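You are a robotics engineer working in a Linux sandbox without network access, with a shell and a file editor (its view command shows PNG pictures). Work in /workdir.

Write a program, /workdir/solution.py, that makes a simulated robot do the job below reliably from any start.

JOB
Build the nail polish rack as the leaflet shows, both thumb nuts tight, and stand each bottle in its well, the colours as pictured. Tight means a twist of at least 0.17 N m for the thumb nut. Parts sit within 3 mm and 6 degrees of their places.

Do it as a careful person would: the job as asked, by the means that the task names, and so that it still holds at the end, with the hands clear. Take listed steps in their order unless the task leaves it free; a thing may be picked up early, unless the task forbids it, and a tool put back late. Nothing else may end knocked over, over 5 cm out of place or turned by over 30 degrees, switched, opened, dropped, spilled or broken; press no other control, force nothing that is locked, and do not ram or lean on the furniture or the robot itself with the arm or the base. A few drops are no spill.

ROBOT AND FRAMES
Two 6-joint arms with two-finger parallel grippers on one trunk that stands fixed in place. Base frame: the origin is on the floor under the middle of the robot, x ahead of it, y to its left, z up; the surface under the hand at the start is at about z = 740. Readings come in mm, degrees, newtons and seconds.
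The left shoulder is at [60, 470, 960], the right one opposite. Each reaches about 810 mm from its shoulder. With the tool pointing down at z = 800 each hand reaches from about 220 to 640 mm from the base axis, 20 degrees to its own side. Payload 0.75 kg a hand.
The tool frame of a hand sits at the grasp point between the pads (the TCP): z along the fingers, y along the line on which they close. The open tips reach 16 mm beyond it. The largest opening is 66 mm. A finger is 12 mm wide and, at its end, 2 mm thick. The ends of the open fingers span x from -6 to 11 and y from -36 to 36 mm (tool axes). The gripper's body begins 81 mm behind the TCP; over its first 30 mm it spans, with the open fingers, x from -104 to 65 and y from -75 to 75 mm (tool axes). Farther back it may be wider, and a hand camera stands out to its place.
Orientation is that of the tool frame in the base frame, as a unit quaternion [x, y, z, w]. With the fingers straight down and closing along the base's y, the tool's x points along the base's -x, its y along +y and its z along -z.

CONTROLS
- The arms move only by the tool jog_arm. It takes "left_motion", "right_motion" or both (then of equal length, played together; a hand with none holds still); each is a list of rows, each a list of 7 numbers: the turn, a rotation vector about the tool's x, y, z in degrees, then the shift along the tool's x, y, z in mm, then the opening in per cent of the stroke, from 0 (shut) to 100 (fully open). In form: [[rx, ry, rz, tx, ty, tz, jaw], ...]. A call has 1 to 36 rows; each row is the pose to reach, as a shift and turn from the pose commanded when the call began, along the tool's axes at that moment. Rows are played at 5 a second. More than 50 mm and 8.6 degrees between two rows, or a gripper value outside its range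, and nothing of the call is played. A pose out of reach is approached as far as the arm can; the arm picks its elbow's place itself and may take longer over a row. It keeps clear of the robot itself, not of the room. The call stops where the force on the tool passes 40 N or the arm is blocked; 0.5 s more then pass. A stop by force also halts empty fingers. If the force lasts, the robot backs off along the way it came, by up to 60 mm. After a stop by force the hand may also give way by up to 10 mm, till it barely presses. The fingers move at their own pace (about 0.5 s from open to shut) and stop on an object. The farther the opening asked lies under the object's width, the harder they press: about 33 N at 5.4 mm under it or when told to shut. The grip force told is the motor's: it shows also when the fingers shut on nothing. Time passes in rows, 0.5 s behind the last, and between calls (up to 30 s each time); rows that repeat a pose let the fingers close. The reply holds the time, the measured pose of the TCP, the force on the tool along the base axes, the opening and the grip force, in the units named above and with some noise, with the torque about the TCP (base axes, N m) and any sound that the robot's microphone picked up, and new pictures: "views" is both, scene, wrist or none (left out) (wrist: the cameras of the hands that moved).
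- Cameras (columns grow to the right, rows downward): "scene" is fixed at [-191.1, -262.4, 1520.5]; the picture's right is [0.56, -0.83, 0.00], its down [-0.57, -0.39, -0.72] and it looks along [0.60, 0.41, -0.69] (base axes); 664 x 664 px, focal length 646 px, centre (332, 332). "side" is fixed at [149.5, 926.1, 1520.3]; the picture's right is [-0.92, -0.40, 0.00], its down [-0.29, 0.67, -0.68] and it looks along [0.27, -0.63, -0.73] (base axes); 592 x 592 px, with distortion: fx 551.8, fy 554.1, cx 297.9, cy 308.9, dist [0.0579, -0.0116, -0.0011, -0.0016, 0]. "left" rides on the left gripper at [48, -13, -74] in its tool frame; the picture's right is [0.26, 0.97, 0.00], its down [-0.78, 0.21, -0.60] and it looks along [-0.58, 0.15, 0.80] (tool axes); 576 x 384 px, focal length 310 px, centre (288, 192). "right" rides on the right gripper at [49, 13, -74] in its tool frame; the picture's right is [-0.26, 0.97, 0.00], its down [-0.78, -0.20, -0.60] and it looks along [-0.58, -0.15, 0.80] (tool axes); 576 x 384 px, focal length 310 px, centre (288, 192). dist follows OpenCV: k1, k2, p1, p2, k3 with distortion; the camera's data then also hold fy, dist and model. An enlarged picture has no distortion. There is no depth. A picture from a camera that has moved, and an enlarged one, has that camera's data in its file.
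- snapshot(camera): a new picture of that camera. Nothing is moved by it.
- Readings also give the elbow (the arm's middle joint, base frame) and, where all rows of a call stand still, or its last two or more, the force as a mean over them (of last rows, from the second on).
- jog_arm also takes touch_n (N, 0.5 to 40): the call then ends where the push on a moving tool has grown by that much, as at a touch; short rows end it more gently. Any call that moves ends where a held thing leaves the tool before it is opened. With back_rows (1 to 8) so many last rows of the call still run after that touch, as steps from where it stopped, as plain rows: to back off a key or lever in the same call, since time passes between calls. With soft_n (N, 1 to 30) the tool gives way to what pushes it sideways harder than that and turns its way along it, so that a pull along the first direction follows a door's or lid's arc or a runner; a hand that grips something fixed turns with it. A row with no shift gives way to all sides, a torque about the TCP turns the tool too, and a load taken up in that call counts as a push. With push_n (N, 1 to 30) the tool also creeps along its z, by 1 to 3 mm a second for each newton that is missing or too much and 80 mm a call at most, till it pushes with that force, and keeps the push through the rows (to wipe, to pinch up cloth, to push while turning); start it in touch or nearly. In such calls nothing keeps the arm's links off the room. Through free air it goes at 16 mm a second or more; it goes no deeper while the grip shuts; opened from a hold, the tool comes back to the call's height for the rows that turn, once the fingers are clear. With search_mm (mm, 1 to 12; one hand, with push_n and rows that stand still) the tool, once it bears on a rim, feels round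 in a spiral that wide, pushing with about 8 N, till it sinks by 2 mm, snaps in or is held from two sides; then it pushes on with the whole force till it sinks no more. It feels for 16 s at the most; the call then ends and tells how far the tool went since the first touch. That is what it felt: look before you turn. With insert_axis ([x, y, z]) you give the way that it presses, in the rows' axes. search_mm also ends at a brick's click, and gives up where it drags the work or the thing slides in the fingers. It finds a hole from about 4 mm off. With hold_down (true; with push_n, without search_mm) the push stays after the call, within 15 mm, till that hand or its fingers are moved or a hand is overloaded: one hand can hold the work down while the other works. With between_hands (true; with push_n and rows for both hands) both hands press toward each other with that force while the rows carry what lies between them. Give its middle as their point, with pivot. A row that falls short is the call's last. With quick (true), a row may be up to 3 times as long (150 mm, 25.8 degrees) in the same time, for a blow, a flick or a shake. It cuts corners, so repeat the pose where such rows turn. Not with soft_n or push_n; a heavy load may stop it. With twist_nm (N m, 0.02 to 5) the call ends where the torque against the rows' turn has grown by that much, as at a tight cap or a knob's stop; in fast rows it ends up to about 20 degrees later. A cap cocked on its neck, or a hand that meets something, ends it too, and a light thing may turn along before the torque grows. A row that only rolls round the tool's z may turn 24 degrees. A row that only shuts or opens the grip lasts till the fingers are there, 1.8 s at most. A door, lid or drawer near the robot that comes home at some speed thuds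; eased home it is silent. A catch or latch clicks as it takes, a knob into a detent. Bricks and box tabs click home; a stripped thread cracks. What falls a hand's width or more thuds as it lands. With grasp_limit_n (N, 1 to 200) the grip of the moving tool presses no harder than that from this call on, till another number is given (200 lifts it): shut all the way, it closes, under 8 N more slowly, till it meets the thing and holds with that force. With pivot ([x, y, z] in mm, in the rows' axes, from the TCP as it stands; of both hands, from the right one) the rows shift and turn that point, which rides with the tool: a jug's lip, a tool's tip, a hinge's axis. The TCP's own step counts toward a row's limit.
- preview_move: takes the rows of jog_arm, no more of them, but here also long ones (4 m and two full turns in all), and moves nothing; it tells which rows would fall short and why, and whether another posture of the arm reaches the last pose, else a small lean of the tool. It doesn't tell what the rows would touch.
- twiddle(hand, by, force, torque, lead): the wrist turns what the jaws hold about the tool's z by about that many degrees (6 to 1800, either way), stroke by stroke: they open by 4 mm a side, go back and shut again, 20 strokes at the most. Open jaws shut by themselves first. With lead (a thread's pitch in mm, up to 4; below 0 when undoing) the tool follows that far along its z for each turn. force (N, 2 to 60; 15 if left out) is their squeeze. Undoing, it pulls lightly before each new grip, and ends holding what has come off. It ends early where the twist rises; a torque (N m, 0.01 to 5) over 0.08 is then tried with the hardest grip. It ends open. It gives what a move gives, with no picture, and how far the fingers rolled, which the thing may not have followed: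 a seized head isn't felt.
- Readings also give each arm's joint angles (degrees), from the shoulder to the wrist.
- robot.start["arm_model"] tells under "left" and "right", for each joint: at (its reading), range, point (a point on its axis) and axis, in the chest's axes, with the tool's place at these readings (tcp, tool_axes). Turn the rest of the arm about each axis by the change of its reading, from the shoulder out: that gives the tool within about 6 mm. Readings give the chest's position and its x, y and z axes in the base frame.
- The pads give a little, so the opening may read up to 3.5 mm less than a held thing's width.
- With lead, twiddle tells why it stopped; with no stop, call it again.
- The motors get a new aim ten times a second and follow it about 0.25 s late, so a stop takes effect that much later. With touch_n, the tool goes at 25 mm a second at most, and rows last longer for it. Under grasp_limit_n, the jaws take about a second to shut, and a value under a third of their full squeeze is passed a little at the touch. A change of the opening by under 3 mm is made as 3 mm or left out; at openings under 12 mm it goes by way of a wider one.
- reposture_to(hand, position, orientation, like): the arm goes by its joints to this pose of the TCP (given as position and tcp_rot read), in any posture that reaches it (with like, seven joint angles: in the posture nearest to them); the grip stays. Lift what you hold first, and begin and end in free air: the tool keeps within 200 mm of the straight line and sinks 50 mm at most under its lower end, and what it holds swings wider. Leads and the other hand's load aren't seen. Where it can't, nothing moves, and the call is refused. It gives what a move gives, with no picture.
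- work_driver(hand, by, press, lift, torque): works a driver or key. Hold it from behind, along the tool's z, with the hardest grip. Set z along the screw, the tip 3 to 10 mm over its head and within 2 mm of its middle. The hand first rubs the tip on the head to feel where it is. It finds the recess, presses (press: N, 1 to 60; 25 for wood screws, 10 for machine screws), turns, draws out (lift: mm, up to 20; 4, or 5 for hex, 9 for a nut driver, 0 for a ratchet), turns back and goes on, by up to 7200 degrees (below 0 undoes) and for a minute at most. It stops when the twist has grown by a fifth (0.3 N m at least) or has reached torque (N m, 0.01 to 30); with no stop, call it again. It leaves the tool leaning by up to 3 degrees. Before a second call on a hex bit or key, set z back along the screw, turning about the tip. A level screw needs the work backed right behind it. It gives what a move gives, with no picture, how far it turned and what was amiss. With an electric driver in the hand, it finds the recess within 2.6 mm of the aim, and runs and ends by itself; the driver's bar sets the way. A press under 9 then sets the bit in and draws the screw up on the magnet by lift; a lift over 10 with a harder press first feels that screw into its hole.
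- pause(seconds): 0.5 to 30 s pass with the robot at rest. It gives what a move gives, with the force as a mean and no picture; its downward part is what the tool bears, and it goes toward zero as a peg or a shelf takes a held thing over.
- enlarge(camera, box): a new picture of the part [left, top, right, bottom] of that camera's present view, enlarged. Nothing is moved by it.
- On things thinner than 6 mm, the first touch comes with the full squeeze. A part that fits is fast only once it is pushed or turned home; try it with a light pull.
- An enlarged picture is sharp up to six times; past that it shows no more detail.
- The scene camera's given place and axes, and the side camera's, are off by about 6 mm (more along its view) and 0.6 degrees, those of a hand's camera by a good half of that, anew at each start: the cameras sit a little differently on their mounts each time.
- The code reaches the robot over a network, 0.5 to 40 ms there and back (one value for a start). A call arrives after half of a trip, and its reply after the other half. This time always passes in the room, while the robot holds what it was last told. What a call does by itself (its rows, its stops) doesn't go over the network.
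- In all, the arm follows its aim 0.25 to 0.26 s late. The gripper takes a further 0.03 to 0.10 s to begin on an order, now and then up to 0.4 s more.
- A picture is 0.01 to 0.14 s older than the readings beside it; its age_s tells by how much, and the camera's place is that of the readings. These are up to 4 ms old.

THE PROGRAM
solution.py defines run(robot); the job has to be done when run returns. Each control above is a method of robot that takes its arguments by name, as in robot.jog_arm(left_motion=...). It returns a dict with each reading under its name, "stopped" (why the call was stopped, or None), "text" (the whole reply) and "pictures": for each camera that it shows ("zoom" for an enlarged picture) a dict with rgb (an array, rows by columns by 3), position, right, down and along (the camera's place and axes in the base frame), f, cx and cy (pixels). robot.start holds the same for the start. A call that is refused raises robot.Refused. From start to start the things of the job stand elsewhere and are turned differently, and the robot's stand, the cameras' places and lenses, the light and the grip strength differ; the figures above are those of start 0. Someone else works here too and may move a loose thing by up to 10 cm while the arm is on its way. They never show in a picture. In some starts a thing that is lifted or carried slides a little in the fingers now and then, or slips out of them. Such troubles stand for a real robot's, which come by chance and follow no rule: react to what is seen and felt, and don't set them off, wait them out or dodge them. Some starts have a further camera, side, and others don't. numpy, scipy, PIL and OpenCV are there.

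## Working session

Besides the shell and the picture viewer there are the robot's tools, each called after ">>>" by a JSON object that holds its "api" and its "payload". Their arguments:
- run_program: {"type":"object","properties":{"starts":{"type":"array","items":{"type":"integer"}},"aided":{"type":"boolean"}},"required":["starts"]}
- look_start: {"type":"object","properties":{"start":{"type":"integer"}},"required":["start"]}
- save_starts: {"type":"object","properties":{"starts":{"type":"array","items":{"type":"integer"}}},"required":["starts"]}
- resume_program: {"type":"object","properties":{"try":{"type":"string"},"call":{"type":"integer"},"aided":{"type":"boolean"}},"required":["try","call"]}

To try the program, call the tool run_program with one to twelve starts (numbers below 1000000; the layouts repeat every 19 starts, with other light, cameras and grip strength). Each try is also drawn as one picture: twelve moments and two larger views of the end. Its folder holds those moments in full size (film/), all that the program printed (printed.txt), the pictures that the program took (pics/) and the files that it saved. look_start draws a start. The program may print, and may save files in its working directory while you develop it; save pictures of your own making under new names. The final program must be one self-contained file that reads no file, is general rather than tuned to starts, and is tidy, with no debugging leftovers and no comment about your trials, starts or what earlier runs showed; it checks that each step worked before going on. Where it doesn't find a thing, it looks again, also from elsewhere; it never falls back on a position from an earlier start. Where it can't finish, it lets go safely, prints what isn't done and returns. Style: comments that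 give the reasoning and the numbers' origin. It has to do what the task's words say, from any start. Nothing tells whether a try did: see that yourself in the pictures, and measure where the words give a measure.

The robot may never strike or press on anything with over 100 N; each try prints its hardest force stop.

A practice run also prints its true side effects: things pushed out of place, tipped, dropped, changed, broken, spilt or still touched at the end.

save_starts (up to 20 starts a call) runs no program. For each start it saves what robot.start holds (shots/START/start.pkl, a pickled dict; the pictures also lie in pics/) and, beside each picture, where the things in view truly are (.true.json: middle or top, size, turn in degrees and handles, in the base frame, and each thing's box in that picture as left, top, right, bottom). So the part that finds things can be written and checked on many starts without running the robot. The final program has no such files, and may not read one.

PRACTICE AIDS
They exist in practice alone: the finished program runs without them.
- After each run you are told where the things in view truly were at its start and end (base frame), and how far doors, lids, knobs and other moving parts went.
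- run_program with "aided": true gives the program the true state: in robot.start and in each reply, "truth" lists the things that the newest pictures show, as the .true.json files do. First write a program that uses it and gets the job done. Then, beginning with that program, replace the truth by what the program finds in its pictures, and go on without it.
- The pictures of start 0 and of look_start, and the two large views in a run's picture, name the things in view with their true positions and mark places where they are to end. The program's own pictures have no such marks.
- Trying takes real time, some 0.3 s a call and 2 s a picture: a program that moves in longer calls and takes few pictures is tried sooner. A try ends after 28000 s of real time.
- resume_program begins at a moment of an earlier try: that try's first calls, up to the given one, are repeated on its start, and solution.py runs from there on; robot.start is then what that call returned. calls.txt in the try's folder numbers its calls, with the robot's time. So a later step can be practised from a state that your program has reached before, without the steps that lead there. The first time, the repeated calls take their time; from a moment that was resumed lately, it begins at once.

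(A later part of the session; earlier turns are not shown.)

```bash
cd /workdir; cat src/50_arm.py src/60_world.py
```

```text
# -------------------------------------------------------------------- arms

# Friction leaves a joint this far (degrees) behind its aim, whichever way it
# came; a step smaller than the grain doesn't break it loose.
JOINT_PLAY = np.array([0.12, 1.08, 0.4, 0.1, 0.22, 0.12])
JOINT_GRAIN = np.array([0.06, 0.15, 0.12, 0.1, 0.1, 0.12])
FULL_OPENING = 66.0


def camera_pose(picture):
    u, _, vt = np.linalg.svd(np.array([picture['right'], picture['down'], picture['along']]).T)
    return frame(picture['position'], u @ vt)


@functools.cache
def hand_balls(hand, opening):
    """Balls (x, y, z, r) that fill the fingers, the rail, both cameras and the wrist."""
    balls = [(x, y, -97, 16) for x in (-22, -2, 16) for y in np.linspace(-60, 60, 7)]
    balls += [(-82, 0, -104, 23), (-58, 0, -112, 20), (-84, 0, -126, 23), (52, SENSE[hand] * 13, -78, 12),
              (0, 0, -135, 33), (0, 0, -170, 40), (0, 0, -205, 45)]
    for back in (1.5, 5, 9, 14, 20, 27, 35, 44, 54, 66, 80):
        r = min(1.3 + 0.17 * back, 11)
        x0, x1 = -3 - 0.36 * min(back, 76), 8 + 0.21 * min(back, 60) + 8 * (back > 50)
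        balls += [(x, s * (opening / 2 + 0.09 * back + r), 16 - back, r)
                  for x in np.linspace(x0 + r, x1 - r, 4) for s in (-1, 1)]
    return np.array(balls)


class Arm:
    """One arm: its calibration, its pictures and its moves.

    The readings are off by a nearly constant angle at each joint. `offsets`
    holds these angles; `joints`, `pose` and all goals are the true ones.
    """

    def __init__(self, job, hand):
        self.job, self.hand = job, hand
        self.offsets = np.zeros(6)
        self.aim = self.read_pose()  # the pose last commanded, as the robot reckons it
        self.aim_known = False
        self.jaw = FULL_OPENING
        self.given_mount = self.mount = inv(self.aim) @ camera_pose(job.last['pictures'][hand])
        self.play = JOINT_PLAY
        self.bias = np.zeros(6)      # how far the joints have lately come to rest beyond their aims
        self.practised = False       # calibrated on the rack where that now stands
        self.load = None             # the thing in the fingers
        self.grip = None             # its pose in the tool frame
        self.first_grip = None       # that pose when it was taken
        self.width = None            # the opening with which it was taken

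    def reading(self, name):
        return self.job.last[f'{self.hand}_{name}']

    def read_pose(self):
        return frame(self.reading('position'), Rotation.from_quat(self.reading('tcp_rot')).as_matrix())

    @property
    def joints(self):
        """From the read angles and the read pose, each weighted by its rounding."""
        q, T = np.delete(self.reading('joint angles'), 2), self.read_pose()
        weight = 0.035 / np.array([0.1, 0.1, 0.1, 0.05, 0.05, 0.05])
        J = weight[:, None] * jacobian(self.hand, q, T[:3, 3])
        miss = weight * gap(T, tool_at(self.hand, q))
        return q + np.linalg.solve(J.T @ J + np.eye(6), J.T @ miss) + self.offsets

    @property
    def pose(self):
        return tool_at(self.hand, self.joints)

    @property
    def opening(self):
        return self.reading('opening')

    @property
    def has_lost_load(self):
        return self.load is not None and self.opening < self.width - 4

    def reach(self, T, slack=0.0):
        """Joint angles for a pose, or None if it is not comfortably in reach."""
        q = joints_for(self.hand, T)
        if q is not None and np.all(q > JOINT_LOW - slack) and np.all(q < JOINT_HIGH + slack):
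            return q
        return None

    def balls(self, q, opening):
        """The hand and the forearm as balls in the base frame."""
        T, elbow, wrist, _ = chain(self.hand, q)
        hand = hand_balls(self.hand, round(opening))
        forearm = np.c_[np.linspace(wrist, elbow, 8)[1:], np.full(7, 40)]
        return np.vstack([np.c_[put(T, hand[:, :3]), hand[:, 3]], forearm])

    def shot(self, picture=None):
        """A picture of the hand camera with the fingers masked out."""
        if picture is None:
            picture = self.job.call('snapshot', camera=self.hand)['pictures'][self.hand]
        shot = Shot(picture, self.pose @ self.mount)
        shot.arm, shot.tool, shot.joints, shot.opening = self, self.pose, self.joints - self.offsets, self.opening
        for hull in finger_hulls(self.opening):
            shot.cover(put(shot.tool, hull), 2)
        return shot

    def redate(self, shot):
        """Gives an older picture the benefit of the present calibration."""
        shot.tool = tool_at(self.hand, shot.joints + self.offsets)
        shot.T = shot.tool @ self.mount

    def sync(self):
        """Rows count from the commanded pose, which no reading tells; this sets it outright."""
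        if not self.aim_known:
            self.aim = self.aim_for(self.joints, 0)
            self.job.call('reposture_to', hand=self.hand, position=self.aim[:3, 3].tolist(),
                          orientation=Rotation.from_matrix(self.aim[:3, :3]).as_quat().tolist(),
                          like=list(self.reading('joint angles')))
            self.aim_known = True

    def aim_for(self, q, way):
        """The aim that brings the joints to rest at q when they arrive from the side `way`."""
        # The shoulder's sag and friction both grow with the arm's lever.
        lever = stretch(self.hand, chain(self.hand, q)[2]) / 450
        sag = np.array([0, 1.35 * lever, 0.35, 0, 0.08, 0])
        play = self.play + (0, 0.75 * (lever - 1), 0, 0, 0, 0)
        return tool_at(self.hand, q - self.offsets - sag - self.bias + way * play)

    def send(self, aims):
        """Plays aims, one a row, in as few calls as the limits on rows allow."""
        rows, last = [], self.aim
        for aim in aims:
            step = gap(aim, last)
            n = math.ceil(max(size(step[:3]) / 49, size(step[3:]) / 8.4, 1))
            rows += [nudge(last, step * k / n) for k in range(1, n + 1)]
            last = aim
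        for first in range(0, len(rows), 36):
            part, origin = rows[first:first + 36], inv(self.aim)
            steps = [gap(origin @ aim, np.eye(4)) for aim in part]
            motion = [[*map(float, v[3:]), *map(float, v[:3]), 100 * self.jaw / FULL_OPENING] for v in steps]
            reply = self.job.call('jog_arm', **{self.hand + '_motion': motion})
            self.aim = part[-1]
            if reply['stopped']:
                self.lose_aim()
                raise Trouble(f'the {self.hand} arm was stopped: {reply["stopped"]}')
            if self.has_lost_load:
                raise Trouble(f'the {self.load.name} has slipped out')

    def follow(self, path, hold=2, free=True):
        """Moves through joint angles, one set a row; in `free` air it learns from the miss."""
        if free:
            self.sync()
        # The bias wanders as the arm travels, so what was learnt fades with the distance.
        self.bias *= math.exp(-size(gap(tool_at(self.hand, path[-1]), self.pose)[:3]) / 400)
        at, way, aims = self.joints, np.zeros(6), []
        for q in path:
            moves = np.abs(q - at) > JOINT_GRAIN
            way[moves], at[moves] = np.sign(q - at)[moves], q[moves]
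            aims.append(self.aim_for(q, way))
        self.send(aims + aims[-1:] * hold)
        if free and hold:
            miss = self.joints - path[-1]
            # A joint that has moved unasked was first dragged through its play.
            dragged = np.sign(miss) * (way == 0) * (np.abs(miss) > JOINT_GRAIN)
            miss = np.clip(miss * (way + dragged != 0) + dragged * self.play, -1, 1)
            self.bias = np.clip(self.bias + 0.6 * miss, -2, 2)
            self.play = np.clip(self.play - 0.06 * (way + dragged) * miss, 0.3 * JOINT_PLAY, 2.2 * JOINT_PLAY)

    def line(self, T, step=20.0, start=None):
        """Joint angles on the straight way to T, `step` mm or a fifth as many degrees apart."""
        start = self.pose if start is None else start
        v = gap(T, start)
        n = math.ceil(max(size(v[:3]) / step, size(v[3:]) * 5 / step, 1))
        path = [self.reach(nudge(start, v * k / n), slack=6) for k in range(1, n + 1)]
        if any(q is None for q in path):
            raise Trouble('the way is out of reach')
        return path

    def glide(self, T, step=20.0, hold=2, free=True):
        self.follow(self.line(T, step), hold, free)

    def sidestep(self, q, point, shift, twist=0.0):
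        """Joint angles that shift a point of the tool sideways by the waist and the wrist.

        The shoulder and the elbow stick too much for steps of a millimetre.
        """
        share = np.array([0.3, 0, 0, 1, 1, 1])
        J = jacobian(self.hand, q, put(tool_at(self.hand, q), point))[[0, 1, 5]] * share
        return q + share * (J.T @ np.linalg.solve(J @ J.T + 0.02 * np.eye(3), [shift[0], shift[1], twist]))

    def swung(self, point, z):
        """The joint angles after the shoulder alone has taken a point of the tool to the height z."""
        q, p = self.joints, put(self.pose, point)
        q[1] += (z - p[2]) / jacobian(self.hand, q, p)[2, 1]
        return q

    def settle(self, T, point, tolerance=0.8, twist=1.5, hover=0.0):
        """Brings a point of the tool to where the pose T has it, or to where `land` takes it there."""
        goal = put(T, point)
        for attempt in range(10):
            height = put(self.pose, point)[2] - goal[2] - hover
            end = tool_at(self.hand, self.swung(point, goal[2])) if hover else self.pose
            miss = np.r_[goal - put(end, point), gap(T, end)[3:]]
            if attempt and max(size(miss[:2]), abs(height)) > 13:
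                raise Trouble(f'something holds the {self.hand} arm up')
            if size(miss[:2]) > 4 or abs(height) > 1.5 + hover / 5 + attempt / 10 or size(miss[3:5]) > 2:
                self.glide(raised(T, hover), 6)
            elif size(miss[:2]) > tolerance * (1 + attempt / 15) or abs(miss[5]) > twist:
                self.follow([self.sidestep(self.joints, point, miss, miss[5])], hold=1)
            else:
                break

    def land(self, point, z, rock=0.0, shift=(0, 0)):
        """Lowers a point of the tool by the shoulder alone, whose arc no other joint's friction can
        bend. `rock` turns the hand to and fro about its axis on the way; `shift` adds a sidestep."""
        rows = 18 if rock else 5
        path = np.linspace(self.joints, self.sidestep(self.swung(point, z), point, shift), rows + 1)[1:]
        path[:, 5] += rock * np.sin(np.arange(1, rows + 1) * np.pi / 3)
        self.follow(path, free=False)

    @property
    def rolled(self):
        """The last joint's angle, counted about the tool's z."""
        return SENSE[self.hand] * self.reading('joint angles')[6]

    def roll(self, angle, step, **options):
        """Turns the tool about its z, `step` degrees a row; returns why it stopped early, if it did."""
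        n = max(1, math.ceil(abs(angle) / step))
        rows = [[0, 0, float(angle) * min(k, n) / n, 0, 0, 0, 100 * self.jaw / FULL_OPENING] for k in range(1, n + 2)]
        stopped = self.job.call('jog_arm', **{self.hand + '_motion': rows}, **options)['stopped']
        self.aim = self.aim @ frame(yaw=angle)
        if stopped:
            self.lose_aim()
        return stopped

    def lose_aim(self):
        """After a stop the robot aims at about the pose that it reads."""
        self.aim, self.aim_known = self.read_pose(), False

    def relax(self):
        """Takes the push off whatever the hand touches."""
        self.send([self.aim_for(self.joints, 0)] * 2)

    def set_jaw(self, opening):
        self.jaw = opening
        self.send([self.aim] * 2)


# --------------------------------------------------------- what lies where

# The robot's own stand and the two arms' feet, generously.
ROBOT = [block(-300, 175, -420, 420, 600, 830)] + [post(60, y, 115, 600, 900) for y in (-470, 470)]


# The leaflet's steps 2 to 8: what goes where in the base's frame. Its rows of bottles
# are read from left to right in the picture "from above".
Step = collections.namedtuple('Step', 'name shape seat')
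LOWER_TIER = frame((0, SLOT_Y - PIN_Y, SLOT_FLOOR + STEP_LOW))
TOP_TIER = frame((0, SLOT_Y + PIN_Y, SLOT_FLOOR + STEP_HIGH))
ROWS = ((raised(TOP_TIER, TIER_TOP), ('blue', 'purple', 'black')),
        (raised(LOWER_TIER, TIER_TOP), ('orange', 'yellow', 'green')),
        (frame((0, FRONT_Y, BASE_TOP)), ('red', 'pink', 'white')))
STEPS = ([Step('side', SIDE, frame((x, SLOT_Y, SLOT_FLOOR))) for x in (-SLOT_X, SLOT_X)]
         + [Step('tier', TIER, seat) for seat in (LOWER_TIER, TOP_TIER)]
         + [Step('thumb nut', NUT, TOP_TIER @ frame((x, 0, TIER_TOP))) for x in (-SLOT_X, SLOT_X)]
         + [Step(f'{colour} bottle', BOTTLE, row @ frame((x, 0, -WELL_DEPTH)))
            for row, colours in ROWS for x, colour in zip(COLUMNS, colours)])


class Thing:
    def __init__(self, name, shape):
        self.name, self.shape = name, shape
        self.T = None     # its pose, when it was last seen
        self.lost = True  # it isn't known where it is now
        self.seat = None  # its pose in the base's frame, once it is built in

    def found(self, T):
        self.T, self.lost = T, False

    @property
    def solids(self):
        return moved(self.T, self.shape.solids)

    @property
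    def is_round(self):
        return self.shape in (NUT, BOTTLE)


@functools.cache
def outline_balls(shape):
    """Small balls along the edges of a shape's solids, in its own frame."""
    points = []
    for T, half, is_round in shape.solids:
        if is_round:
            ring = circle((0, 0, 0), half[0], n=8)[:, :3]
        else:
            ring = rectangle(-half[0], half[0], -half[1], half[1], 0, step=14)[:, :3]
        points += [put(T, ring + s * half[2] * Z) for s in (-1, 0, 1)]
    return np.c_[np.vstack(points), np.ones(sum(map(len, points)))]


class World:
    """The things, the pictures that keep track of them, and the arms' calibration."""

    def __init__(self, robot):
        self.robot, self.last = robot, robot.start
        self.arms = [Arm(self, hand) for hand in HANDS]
        self.left, self.right = self.arms
        self.base, self.holder, self.leaflet = Thing('base', BASE), Thing('holder', HOLDER), Thing('leaflet', LEAFLET)
        self.parts = [Thing(step.name, step.shape) for step in STEPS]
        self.things = [self.base, self.holder, self.leaflet] + self.parts
        self.table = None
        self.sightings = []
        self.landmarks = []
        self.touched = True  # the rack may have shifted since it was last seen

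    def call(self, name, **arguments):
        try:
            reply = getattr(self.robot, name)(**arguments)
        except self.robot.Refused as refusal:
            raise Trouble(f'{name} was refused: {refusal}') from refusal
        if 'left_position' in reply:
            self.last = reply
        return reply

    def solids(self, *without):
        """Everything on the table but these and what the hands hold."""
        gone = [*without, *(arm.load for arm in self.arms)]
        return [s for thing in self.things if not thing.lost and thing not in gone for s in thing.solids]

    def in_the_way(self, *without):
        """The solids that may hide something in a picture."""
        held = [s for arm in self.arms if arm.load and arm.load not in without
                for s in moved(arm.pose @ arm.grip, arm.load.shape.solids)]
        return self.solids(*without) + held

    # ---- calibration

    def note(self, shot, landmark, found):
        """Keeps a fit of a landmark (None: the hand's own fingers) for the calibration."""
        # Beyond the picture's own doubt, the arm's model is good to 0.2 mm and 0.08 degrees.
        doubt = np.linalg.inv(found.info + 1e-3 * np.eye(6)) + np.diag([0.2] * 3 + [0.08] * 3) ** 2
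        self.sightings.append((shot.arm, shot.joints, landmark, inv(shot.T) @ found.T, np.linalg.inv(doubt)))

    def note_fingers(self, shot):
        free, shot.free = shot.free, np.ones_like(shot.free)
        shape, doubt = finger_shape(shot.opening), (3, 3, 3, 0.4, 0.4, 0.4)
        found = fit(shot, shape, shot.tool, doubt, search=9)
        found = fit(shot, shape, shot.tool, doubt, start=found.T)
        shot.free = free
        if found.good(0.75, 60):
            self.note(shot, None, found)

    def calibrate(self):
        """Finds the joint offsets, camera mounts and landmark poses that explain all sightings."""
        n = 24 + 3 * len(self.landmarks)
        # The offsets reach some degrees at the wrist; the mounts' doubt is given with the task.
        doubt = np.r_[np.tile([1.5, 1, 1, 3, 3, 3, 3, 3, 3, 0.35, 0.35, 0.35], 2), np.full(n - 24, 50)]
        for outlier in (100, 20, 8, 5, 5):  # in standard deviations
            x = [np.r_[arm.offsets, gap(arm.mount, arm.given_mount)] for arm in self.arms]
            info, pull = np.diag(1 / doubt ** 2), -np.r_[x[0], x[1], np.zeros(n - 24)] / doubt ** 2
            for arm, q, landmark, seen, weight in self.sightings:
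                tool, k = tool_at(arm.hand, q + arm.offsets), 12 * self.arms.index(arm)
                camera, J = tool @ arm.mount, np.zeros((6, n))
                T = camera @ seen
                J[:, k + 6:k + 12] = np.kron(np.eye(2), tool[:3, :3])
                J[:3, k + 9:k + 12] = np.radians(np.cross(tool[:3, :3].T, T[:3, 3] - camera[:3, 3])).T
                if landmark is not None:
                    J[:, k:k + 6] = jacobian(arm.hand, q + arm.offsets, T[:3, 3])
                    J[[0, 1, 5], 24 + 3 * landmark + np.arange(3)] = -1
                miss = gap(T, tool if landmark is None else self.landmarks[landmark])
                weight = weight / (1 + miss @ weight @ miss / outlier ** 2)
                info += J.T @ weight @ J
                pull -= J.T @ weight @ miss
            step = np.linalg.solve(info, pull)
            for arm, v in zip(self.arms, step[:24].reshape(2, 12)):
                arm.offsets, arm.mount = arm.offsets + v[:6], nudge(arm.mount, v[6:])
            self.landmarks = [nudge(T, [a, b, 0, 0, 0, c]) for T, (a, b, c) in zip(self.landmarks, step[24:].reshape(-1, 3))]

    @property
    def built(self):
        return [part for part in self.parts if part.seat is not None]

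    @property
    def loose(self):
        return [part for part in self.parts if part.seat is None and all(arm.load is not part for arm in self.arms)]

    @property
    def rack(self):
        """The shape of the wooden parts built so far, and the things that it is made of."""
        parts = [part for part in self.built if not part.is_round]
        return joined([(BASE, np.eye(4))] + [(part.shape, part.seat) for part in parts]), [self.base, *parts]

    def move_rack(self, T):
        self.base.found(T)
        for part in self.built:
            part.T = T @ part.seat

    def see_rack(self, shot, search=5, doubt=KNOWN):
        """Measures the rack as far as it is built; each such sight also betters the calibration."""
        shape, parts = self.rack
        others = self.in_the_way(*parts)
        found = fit(shot, shape, self.base.T, doubt, others, search)
        if not (found.good(0.65, 40) or doubt is KNOWN and (found.good(0.55, 25) or found.good(0.8, 12))):
            return False
        if self.touched or doubt is KNOWN and apart(found.T, self.base.T) > 2.5:
            self.landmarks.append(upright(found.T, TABLE))
            self.touched = False
        self.note(shot, len(self.landmarks) - 1, found)
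        self.calibrate()
        self.move_rack(self.landmarks[-1])
        shot.arm.redate(shot)
        return True

    # ---- planning moves

    def room(self, arm, q, opening, solids, grip=None):
        """The least clearance of the arm, and of its load held with `grip`, from the solids."""
        balls = arm.balls(q, opening)
        if grip is not None:
            load = outline_balls(arm.load.shape)
            balls = np.vstack([balls, np.c_[put(tool_at(arm.hand, q) @ grip, load[:, :3]), load[:, 3]]])
        lo, hi = balls[:, :3].min(0) - 90, balls[:, :3].max(0) + 90
        near = [s for s in solids + ROBOT if size(s[0][:3, 3] - np.clip(s[0][:3, 3], lo, hi)) < size(s[1])]
        return (clearance(balls[:, :3], near) - balls[:, 3]).min()

    def lifted(self, arm, T, z):
        """T raised to the height z, and drawn towards the shoulder as far as the reach needs."""
        inward = unit(np.r_[SHOULDER[arm.hand][:2] - T[:2, 3], 0])
        for shift in (0, 10, 20, 35, 50, 70, 100, -20, -50):
            pose = frame(np.r_[T[:2, 3], max(z, T[2, 3])] + shift * inward, T[:3, :3])
            if arm.reach(pose, slack=3) is not None:
                return pose
        return None

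    def travel(self, arm, goal, hold=2):
        """Goes up, across and down to the goal, no higher than it takes to pass over everything."""
        start, solids, best = arm.pose, self.solids(), None
        opening = arm.opening if arm.load else max(arm.opening, arm.jaw)
        for z in np.arange(max(start[2, 3], goal[2, 3]), 1120, 25):
            a, b = self.lifted(arm, start, z), self.lifted(arm, goal, z)
            if a is None or b is None:
                continue
            qa, qb = joints_for(arm.hand, a), joints_for(arm.hand, b)
            speed = 30 if arm.load else 42  # mm a row
            length = sum(size(tool_at(arm.hand, p)[:3, 3] - tool_at(arm.hand, q)[:3, 3])
                         for p, q in itertools.pairwise(np.linspace(qa, qb, 5)))
            rows = math.ceil(max(length / speed, size(gap(a, b)[3:]) / 8, np.abs(qb - qa).max() / 9, 1))
            across = np.linspace(qa, qb, rows + 1)
            room = min(self.room(arm, q, opening, solids, arm.grip) for q in across)
            if best is None or room > best[0] + 2:
                best = room, a, b, across
            # The joints lag unevenly, which bends a fast move by up to some 15 mm.
            if room > (22 if rows > 2 else 8):
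                break
        if best is None or best[0] < 4:
            raise Trouble('there is no free way')
        _, a, b, across = best
        path = []
        if size(gap(a, start)[:3]) > 1:
            path += arm.line(a, 25) + [across[0]]
        path += list(across[1:])
        if size(gap(goal, b)[:3]) > 1:
            path += [across[-1]] + arm.line(goal, 25, b)
        arm.follow(path, hold)

    def park(self, arm):
        """Tucks an arm away on its own side, above everything."""
        s = SENSE[arm.hand]
        goal = frame((330, -s * 540, 1030), down(-s * 15))
        if size(gap(goal, arm.pose)[:3]) > 60:
            self.travel(arm, goal, hold=0)

    def go(self, arm, goal):
        """Travels to where a picture is to be taken, with the other arm out of the way."""
        self.park(self.right if arm is self.left else self.left)
        self.travel(arm, goal, hold=3)
```

```bash
cd /workdir; cat src/65_looking.py src/70_handling.py
```

```text
# ------------------------------------------------------------------ looking

# Places of the hand (distance and direction from its shoulder) whose pictures cover the table.
TOUR = {'left': ((330, -55), (470, -50), (470, -22), (470, 8), (330, 22), (330, -18)),
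        'right': ((330, 18), (470, 20), (470, 48), (330, 55))}
# The ways in which a part can lie on the table, and what sets it off from the table.
STANDING, ON_RIM, UPSIDE_DOWN = np.eye(4), frame((-9, 0, 12.3), turn(1, 90)), frame(NUT_TOP * Z, turn(1, 180))
RESTS = {TIER: ([STANDING], wooden),
         SIDE: ([STANDING, frame((-40, 0, 6), turn(1, 90)), frame((40, 0, 6), turn(1, -90))], wooden),
         BOTTLE: ([STANDING, frame((-30, 0, 14.5), turn(1, 90))], busy),
         NUT: ([STANDING, UPSIDE_DOWN, ON_RIM], wooden)}


class Looking(World):
    def look(self, arm, point, z, swing=0, tilts=(-25, -10, 0, 10, 20, 30, 40)):
        """A picture of a point from the height z, with the first tilt that can be had; or None."""
        for tilt in tilts:
            R = down(azimuth(arm.hand, point) + swing, tilt)
            camera = frame(R=R) @ arm.mount
            ray = unit(camera[:3, 2] - 0.15 * camera[:3, 1])  # just clear of the fingertips
            T = frame(point + ray * (z + camera[2, 3] - point[2]) / ray[2] - camera[:3, 3], R)
            q = arm.reach(T)
            if q is not None and self.room(arm, q, FULL_OPENING, self.solids(), arm.grip) > 20:
                arm.jaw = arm.jaw if arm.load else FULL_OPENING
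                self.go(arm, T)
                return arm.shot()
        return None

    def tour(self, swing=0):
        """Pictures of the whole table, looking down as steeply as the wrists allow."""
        shots = []
        for arm in (self.right, self.left):
            for distance, direction in TOUR[arm.hand]:
                place = SHOULDER[arm.hand] + turn(2, direction + swing / 3) @ (distance, 0, 70)
                poses = [frame(place, down(direction + swing, tilt)) for tilt in range(-25, 1, 5)]
                arm.jaw = arm.jaw if arm.load else FULL_OPENING
                self.go(arm, next(T for T in poses if arm.reach(T) is not None))
                shots.append(arm.shot())
        return shots

    def study_rack(self, arm, doubt=KNOWN):
        """Looks at the rack with the wrist bent in several ways, which brings out the joints' offsets."""
        shots, seen, up = [], 0, 45 if self.built else 0
        for swing, tilts, z in ((0, (-10, 0, 10, 20, 30), 1000), (50, (0, 10, 20, 30), 950), (0, (25, 35), 930),
                                (-50, (0, 10, 20, 30), 950), (10, (-10, 0, 10, 20, 30), 915),
                                (25, (10, 20, 30), 980), (-25, (10, 20, 30), 980)):
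            shot = self.look(arm, self.base.T[:3, 3] + up * Z, z + up, swing, tilts) if seen < 5 else None
            if shot:
                shots.append(shot)
                self.note_fingers(shot)
                seen += self.see_rack(shot, doubt[0] * 1.5 + 3, doubt)
        if seen < 3:
            self.base.lost = True
            raise Trouble('the rack is not where it was')
        arm.practised = True
        return shots

    def find_rack(self, shots, doubt):
        shape, parts = self.rack
        others, allowed = self.solids(*parts), distances(self.table, TABLE) < 0 if self.table else 1
        fits = [confirm(shots, shape, guess @ frame(yaw=angle), others, doubt, 30)
                for guess in guesses(shots, BASE, STANDING, wooden, allowed)[:2] for angle in (0, 180)]
        best = max(fits, key=lambda found: found.share, default=Fit(None))
        if best.good(0.7, 100):
            self.move_rack(upright(best.T, TABLE))
            self.touched = True

    def find_holder(self, shots):
        loaded, others = joined([(HOLDER, STANDING)] + [(SIDE, T) for T in IN_HOLDER]), self.solids()
        allowed = (distances(self.table, TABLE) < -20) & (distances(others, TABLE + 8) > 30)
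        fits = [confirm(shots, loaded, guess @ frame(yaw=angle), others)
                for guess in guesses(shots, HOLDER, STANDING, dark, allowed)[:3] for angle in range(0, 360, 90)]
        best = max(fits, key=lambda found: found.share, default=Fit(None))
        if best.good(0.68, 100):
            self.holder.found(upright(best.T, TABLE))
            for side, T in zip([part for part in self.parts if part.shape is SIDE], IN_HOLDER):
                side.found(self.holder.T @ T)

    def find_parts(self, shots, shape):
        """Looks in the pictures for the lost parts of one shape."""
        missing = [part for part in self.parts if part.lost and part.shape is shape]
        if not missing:
            return
        rests, likeness = RESTS[shape]
        others = self.solids()
        # The table's near edge may lie in the robot's shadow, and seem farther off than it is.
        allowed = (distances(self.table, TABLE) < 10) & (distances(others, TABLE + 8) > 6)
        for rest in rests:
            poses = guesses(shots, shape, rest, likeness, allowed)[:8 + 5 * len(missing)]
            if rest is STANDING:
                poses += [self.base.T @ step.seat for step in STEPS if step.shape is shape and self.built]
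                poses += [self.holder.T @ T for T in IN_HOLDER if shape is SIDE and not self.holder.lost]
            fits, taken = [], self.solids(self.holder) if shape is SIDE else others
            for found in sorted((confirm(shots, shape, T, others) for T in poses), key=lambda found: -found.share):
                middle = put(found.T, shape.solids[0][0][None, :3, 3])
                if found.good(0.68, 30) and clearance(middle, taken)[0] > 4:
                    fits.append(found)
                    taken = taken + moved(found.T, shape.solids)
            cost = np.zeros((len(fits), len(missing)))
            if shape is BOTTLE:
                tones = [POLISH[part.name.split()[0]] for part in missing]
                for k, found in enumerate(fits):
                    cost[k] = np.nan_to_num(np.linalg.norm(polish_seen(shots, found.T, others) - tones, axis=1), nan=1)
            for k, j in zip(*linear_sum_assignment(np.minimum(cost, 0.6) - [[f.share] for f in fits])) if fits else ():
                if cost[k, j] < 0.45:
                    missing[j].found(frame(fits[k].T[:3, 3], yaw=yaw_of(fits[k].T @ inv(rest))) @ frame(R=rest[:3, :3]))
            missing = [part for part in missing if part.lost]
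            if not missing:
                return

    def survey(self):
        """Finds the base, calibrates both arms on it, and then finds the table and all that is on it."""
        shots = self.tour(35 if self.sightings else 0)
        for shot in shots:
            self.note_fingers(shot)
        self.find_rack(shots, UNCALIBRATED)
        if self.base.lost:
            raise Trouble('the base is not to be seen')
        for arm in self.arms:
            for shot in best_views([shot for shot in shots if shot.arm is arm], BASE, self.base.T, (), 2):
                arm.redate(shot)
                self.see_rack(shot, 40, UNCALIBRATED)
            shots += self.study_rack(arm, UNCALIBRATED)
        for shot in shots:
            shot.arm.redate(shot)
        self.table = find_table(shots, self.base.T)
        self.find_holder(shots)
        self.find_parts(shots, TIER)
        self.leaflet.found(find_leaflet(shots, self.base.T, self.solids()))
        for shape in (BOTTLE, NUT):
            self.find_parts(shots, shape)

    def find_lost(self):
        """Looks for what is lost: around its last place from three sides, then all over the table, twice."""
        shots = []
        for swing in (0, 45, -45, -30, 35):
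            lost = [thing for thing in [self.base, *self.parts] if thing.lost]
            if not lost:
                return
            if swing % 45:
                shots += self.tour(swing)
            elif lost[0].T is not None:
                point = np.r_[lost[0].T[:2, 3], TABLE]
                arm = min(self.arms, key=lambda arm: stretch(arm.hand, point) + 300 * bool(arm.load))
                shots += filter(None, [self.look(arm, point, 1000, swing)])
                for shot in shots[-1:] if not self.base.lost else ():
                    self.check_around(shot)  # what has fallen may have knocked over its neighbours
            if shots and self.base.lost:
                self.find_rack(shots, LOOSE)
            if shots and self.holder.lost:
                self.find_holder(shots)
            for shape in RESTS if shots and not self.base.lost else ():
                self.find_parts(shots, shape)
        lost = [thing.name for thing in [self.base, *self.parts] if thing.lost]
        if lost:
            raise Trouble(f'not to be seen: {", ".join(lost)}')

    def measure(self, shot, part, search=10):
        """Refines the pose of a part that lies loose; False if it isn't there."""
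        others = self.in_the_way(part)
        found = fit(shot, part.shape, part.T, LOOSE, others, search)
        if part.shape is NUT and abs(part.T[2, 2]) > 0.9:  # from afar a nut looks much the same either way up
            turned = fit(shot, NUT, part.T @ UPSIDE_DOWN, LOOSE, others, search)
            if turned.good(max(0.6, found.share + 0.1), 20):
                part.found(frame(turned.T[:3, 3], (part.T @ UPSIDE_DOWN)[:3, :3]))
                raise Trouble('the nut lies the other way up')
        if not found.good(0.6, 20):
            return False
        shift = gap(found.T, part.T) * (1, 1, 1, 0, 0, not (part.is_round and lean_of(part.T) < 5))
        part.found(nudge(part.T, shift))
        return True

    def check_around(self, shot, *without):
        """Notices loose parts that have gone from where this picture should show them well."""
        for part in self.loose:
            if part.lost or part in without or size(part.T[:3, 3] - shot.eye) > 400:
                continue
            others = self.in_the_way(part)
            if len(shot.visible(part.shape, part.T, others)) > 0.6 * len(part.shape.edges(part.T, shot.eye)):
                part.lost = fit(shot, part.shape, part.T, LOOSE, others, 8).share < 0.4


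# ------------------------------------------------- picking up and putting down

PAD = np.array([0.0, 0, 7])  # between the pads and on the wrist's axis, in the tool frame
# A hold: the tool's pose in the part's frame, its tilt, the part's width there, the opening to come with.
Hold = collections.namedtuple('Hold', 'tool tilt width opening')


def holds(point, headings, tilts, width, opening):
    return [Hold(frame(point, down(heading, tilt)) @ frame(-PAD), tilt, width, opening)
            for tilt in tilts for heading in headings]


ALL_ROUND, SLIGHT, STEEP = range(0, 360, 15), (0, 10, -10, 20, -20, 30, -30), (38, 42, 46, 50, 53, 56, 60, 66, 74)
# Upright holds come first. Steep ones reach far things, and stand fallen ones up again.
# Bottles are taken by the cap, which leaves room beside their neighbours in the rack.
HOLDS = {BOTTLE: holds((0, 0, 62), ALL_ROUND, SLIGHT + STEEP, 14.5, 40),
         NUT: holds((0, 0, 12.5), ALL_ROUND, SLIGHT, 25, 48) + holds((0, 0, 14), ALL_ROUND, STEEP[:3], 25, 44)
         + holds((0, 0, -0.5), ALL_ROUND, (-134,), 25, 44),
         TIER: [hold for tilt in SLIGHT for x in (0, 30, -30)
                for hold in holds((x, 0, 12.5), (0, 180), [tilt], 44, FULL_OPENING)],
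         SIDE: holds((0, 18, 66), (90, -90), SLIGHT + STEEP[:3], 12, 36)
         + [hold for tilt in STEEP[3:] for s in (1, -1)
            for hold in holds((-6 * s, 24, 70), [90 - 90 * s], [tilt], 48, FULL_OPENING)]}
# Beyond these tilts the camera loses sight of the place where a part goes in; a nut has to be spun.
MOST_TILT = {BOTTLE: 30, NUT: 0, TIER: 20, SIDE: 20}


def poses_like(part, T):
    """The poses that are as good as T by the part's symmetry."""
    turns = ALL_ROUND if part.is_round else (0, 180) if part.shape is TIER else (0,)
    return [T @ frame(yaw=angle) for angle in turns]


def before(part, T, hold):
    """The tool's pose from which the camera has the whole part in view, just before a hold."""
    R, x, y = (T @ hold.tool)[:3, :3], *put(hold.tool, PAD)[:2]
    middle = put(T, (x, y, part.shape.height / 2))
    # Drawn back from a far hold at its full tilt, the wrist would come out straight.
    excess = max(0, math.acos(np.clip(-R[2, 2], -1, 1)) - math.radians(45))
    R = cv2.Rodrigues(excess * unit(np.cross(Z, R[:, 2])))[0] @ R
    return frame(middle - R @ (-12, 0, max(60, part.shape.height / 2 + 38)), R)


class Handling(Looking):
    def strain(self, arm, tool, above, opening, solids):
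        """How awkward it is to come to a tool pose from the one above it; infinite if it can't be done."""
        q, high = arm.reach(tool), arm.reach(above, slack=2)
        if q is None or high is None:
            return math.inf
        balls = arm.balls(q, opening)
        if (balls[:, 2] - 1.3 * balls[:, 3]).min() < TABLE:
            return math.inf
        room = min(self.room(arm, joints, opening, solids) for joints in (q, (q + high) / 2, high))
        if room < 2.5:
            return math.inf
        return 3 * max(0, 12 - room) + abs(q[5]) / 15 + abs(q[3]) / 10 + max(0, 58 - q[2])

    def best_drop(self, arm, part, tool, width, target, solids):
        """The least strain of putting a part down at the target, and the pose that gives it."""
        best = math.inf, target
        for T in poses_like(part, target):
            cost = self.strain(arm, T @ tool, raised(T @ tool, 45), width + 12, solids)
            if cost < best[0]:  # the camera has to see the part as it goes in
                outline = put(raised(T, 12), outline_balls(part.shape)[::3, :3])
                cost += 40 * hidden(outline, (T @ tool @ arm.mount)[:3, 3], solids, 3).mean()
            if cost < best[0]:
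                best = cost, T
        return best

    def best_hold(self, arm, part, source, target, solids, most_tilt=180):
        """The cost and the hold for taking a part from the source to the target, if one is given."""
        best, drops = (math.inf, None), {}
        for hold in HOLDS[part.shape]:
            cost = abs(hold.tilt) + size(put(hold.tool, PAD)[:2]) * (part.shape is TIER)
            # At the ends of the range the camera sees little of a well, or looks down the bottle's length.
            cost += 40 * (part.shape is BOTTLE and most_tilt < 45 and not -10 <= hold.tilt <= 20)
            if abs(hold.tilt) > most_tilt or cost > best[0]:
                continue
            key = hold.tilt if part.is_round else id(hold)
            cost += drops.get(key, 0)
            if cost < best[0]:
                cost += self.strain(arm, source @ hold.tool, before(part, source, hold), hold.opening, solids)
            if cost < best[0] and target is not None and key not in drops:
                drops[key] = self.best_drop(arm, part, hold.tool, hold.width, target, solids)[0]
                cost += drops[key]
            if cost < best[0]:
                best = cost, hold
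        return best

    def free_places(self, part, arms, solids, rest=STANDING):
        """Poses on the bare table, the handiest for these arms first."""
        room = np.minimum(distances(solids, TABLE + 8), 12 - distances(self.table, TABLE)).astype(np.float32)
        cost = np.linalg.norm(GRID - part.T[:2, 3], axis=2) / 250
        for arm in arms:
            cost += np.maximum(np.abs(stretch(arm.hand, GRID) - 430) - 80, 0) / 40
        yaws, costs = [0] if part.is_round and rest is STANDING else range(0, 180 if part.shape is TIER else 360, 30), []
        for yaw in yaws:
            outline = distances(moved(frame(yaw=yaw) @ rest, part.shape.solids), 8, footprint_cells(part.shape)) < 0
            margin = cv2.erode(room, outline.astype(np.uint8))
            costs.append(np.where(margin > 22, cost + np.maximum(50 - margin, 0) / 15, np.inf))
        costs = np.array(costs)
        while np.isfinite(costs.min()):
            k, i, j = np.unravel_index(costs.argmin(), costs.shape)
            yield frame((*GRID[i, j], TABLE), yaw=yaws[k]) @ rest
            costs[k][np.linalg.norm(GRID - GRID[i, j], axis=2) < 30] = np.inf

    def slid_grips(self, view, shape, grip, others):
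        """The likeliest poses of a load that may have slid and swung between the pads."""
        shifts = np.array(list(itertools.product(np.arange(-10, 10.1, 0.8), (-0.5, 0, 0.5), np.arange(-12, 18))))
        slopes, options = view.slopes(1.8), []
        for angle in np.arange(-24, 24.1, 1.5):
            T = frame(PAD, turn(1, angle)) @ frame(-PAD) @ grip
            E = view.visible(shape, T, others)
            if len(E) > 15:
                E = E[::1 + len(E) // 120]
                score = view.agreement(E, slopes, view.project(E[:, None, :3] + shifts)) * (1 - abs(angle) / 100)
                options.append((score.max(), frame(shifts[score.argmax()]) @ T))
        return [T for _, T in sorted(options, key=lambda option: -option[0])[:4]]

    def measure_grip(self, shot):
        """Finds how the load lies in the fingers."""
        arm = shot.arm
        view, shape, doubt = shot.seen_from(shot.tool), arm.load.shape, (3, 1, 2, 0.8, 3, 0.8)
        others = moved(inv(shot.tool), self.solids())
        found = fit(view, shape, arm.grip, doubt, others, 3)
        for T in [arm.first_grip, *self.slid_grips(view, shape, arm.grip, others)] if found.share < 0.88 else ():
            other = fit(view, shape, T, doubt, others)
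            if other.good(max(found.share + 0.04, 0.65), 20):
                found = other
        if found.good(0.55, 15):
            arm.grip = found.T
        return found

    def pick(self, arm, part, hold):
        arm.jaw = hold.opening
        self.go(arm, before(part, part.T, hold))
        shot = arm.shot()
        if not self.measure(shot, part):
            part.lost = True
            raise Trouble(f'the {part.name} is not where it was')
        self.check_around(shot, part)
        tool = part.T @ hold.tool
        arm.glide(tool @ frame(-14 * Z), 12, hold=0)
        arm.glide(tool, 6)
        arm.settle(tool, PAD, 1.2, 1.0)
        arm.set_jaw(0)
        if not hold.width - 4 < arm.opening < hold.width + 2.5:
            arm.set_jaw(hold.opening)
            raise Trouble(f'the fingers have missed the {part.name}')
        arm.load, arm.grip, arm.width = part, inv(arm.pose) @ part.T, arm.opening
        arm.grip[1, 3] -= put(arm.grip @ hold.tool, PAD)[1]  # the pads have centred it
        arm.first_grip = arm.grip
        arm.glide(raised(arm.pose, 25), 8, hold=0, free=False)

    def let_go(self, arm):
        """Opens the fingers where they are, and takes them up clear of the part."""
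        part = arm.load
        arm.relax()
        part.found(arm.pose @ arm.grip if part.seat is None else self.base.T @ part.seat)
        arm.load = arm.grip = None
        arm.set_jaw(min(FULL_OPENING, arm.width + 14))
        arm.glide(self.lifted(arm, arm.pose, part.T[2, 3] + part.shape.height + 34), 12, hold=3, free=False)

    def put_down(self, arm, place):
        part = arm.load
        place = self.best_drop(arm, part, inv(arm.grip), arm.width, place, self.solids())[1]
        self.go(arm, raised(place @ inv(arm.grip), 25))
        self.measure_grip(arm.shot())
        arm.glide(raised(place @ inv(arm.grip), 6), 8)
        arm.glide(raised(place @ inv(arm.grip), -5), 3, free=False)
        self.let_go(arm)
        part.T = frame((*part.T[:2, 3], place[2, 3]), place[:3, :3])

    def shift(self, part, keep_free=(), onward=None, limit=math.inf):
        """Stands a part somewhere else: off the solids `keep_free`, and where `onward` (an arm and
        a target) can take it from. Returns False if there is no such place at a cost under the limit."""
        now = self.solids(part)
        later, best = now + list(keep_free), (limit,)
        # A hand low over the table tilts by 45 degrees either way, so a nut is turned over in two goes.
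        rest, most_tilt = (ON_RIM, 46) if lean_of(part.T) > 135 else (STANDING, MOST_TILT[part.shape])
        for giver in sorted(self.arms, key=lambda arm: stretch(arm.hand, part.T[:3, 3])):
            if self.best_hold(giver, part, part.T, None, now)[1] is None:
                continue
            taker, target = onward if onward and rest is STANDING else (giver, None)
            for place in itertools.islice(self.free_places(part, (giver, taker), later, rest), 30):
                cost = self.best_hold(taker, part, place, target, later, most_tilt)[0]
                first, hold = self.best_hold(giver, part, part.T, place, now) if cost < best[0] else (math.inf, None)
                if first + cost < best[0]:
                    best = first + cost, giver, hold, place
                    if cost < 40 + 46 * (rest is ON_RIM) and first < abs(hold.tilt) + 50:
                        break
        if len(best) == 1:
            return False
        _, giver, hold, place = best
        self.pick(giver, part, hold)
        self.put_down(giver, place)
        return True

    def put_aside(self, arm):
        """Stands the load on the nearest free place that the arm can get it to."""
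        part, solids = arm.load, self.solids()
        part.T = arm.pose @ arm.grip
        for place in itertools.islice(self.free_places(part, [arm], solids), 60):
            if self.best_drop(arm, part, inv(arm.grip), arm.width, place, solids)[0] < math.inf:
                return self.put_down(arm, place)
        raise Trouble(f'there is no place for the {part.name}')

    def get_clear(self):
        """After a mishap: finds out whether a load is gone, and lifts a hand that is low."""
        for arm in self.arms:
            if arm.has_lost_load:
                arm.load.T, arm.load.lost = arm.pose @ arm.grip, True
                arm.load = arm.grip = None
            if not arm.load and arm.jaw == 0:
                arm.set_jaw(min(FULL_OPENING, arm.opening + 14))
            above = self.lifted(arm, arm.pose, min(arm.pose[2, 3] + 45, 980))
            if above is not None and arm.pose[2, 3] < 970:
                arm.glide(above, 8, free=False)
```

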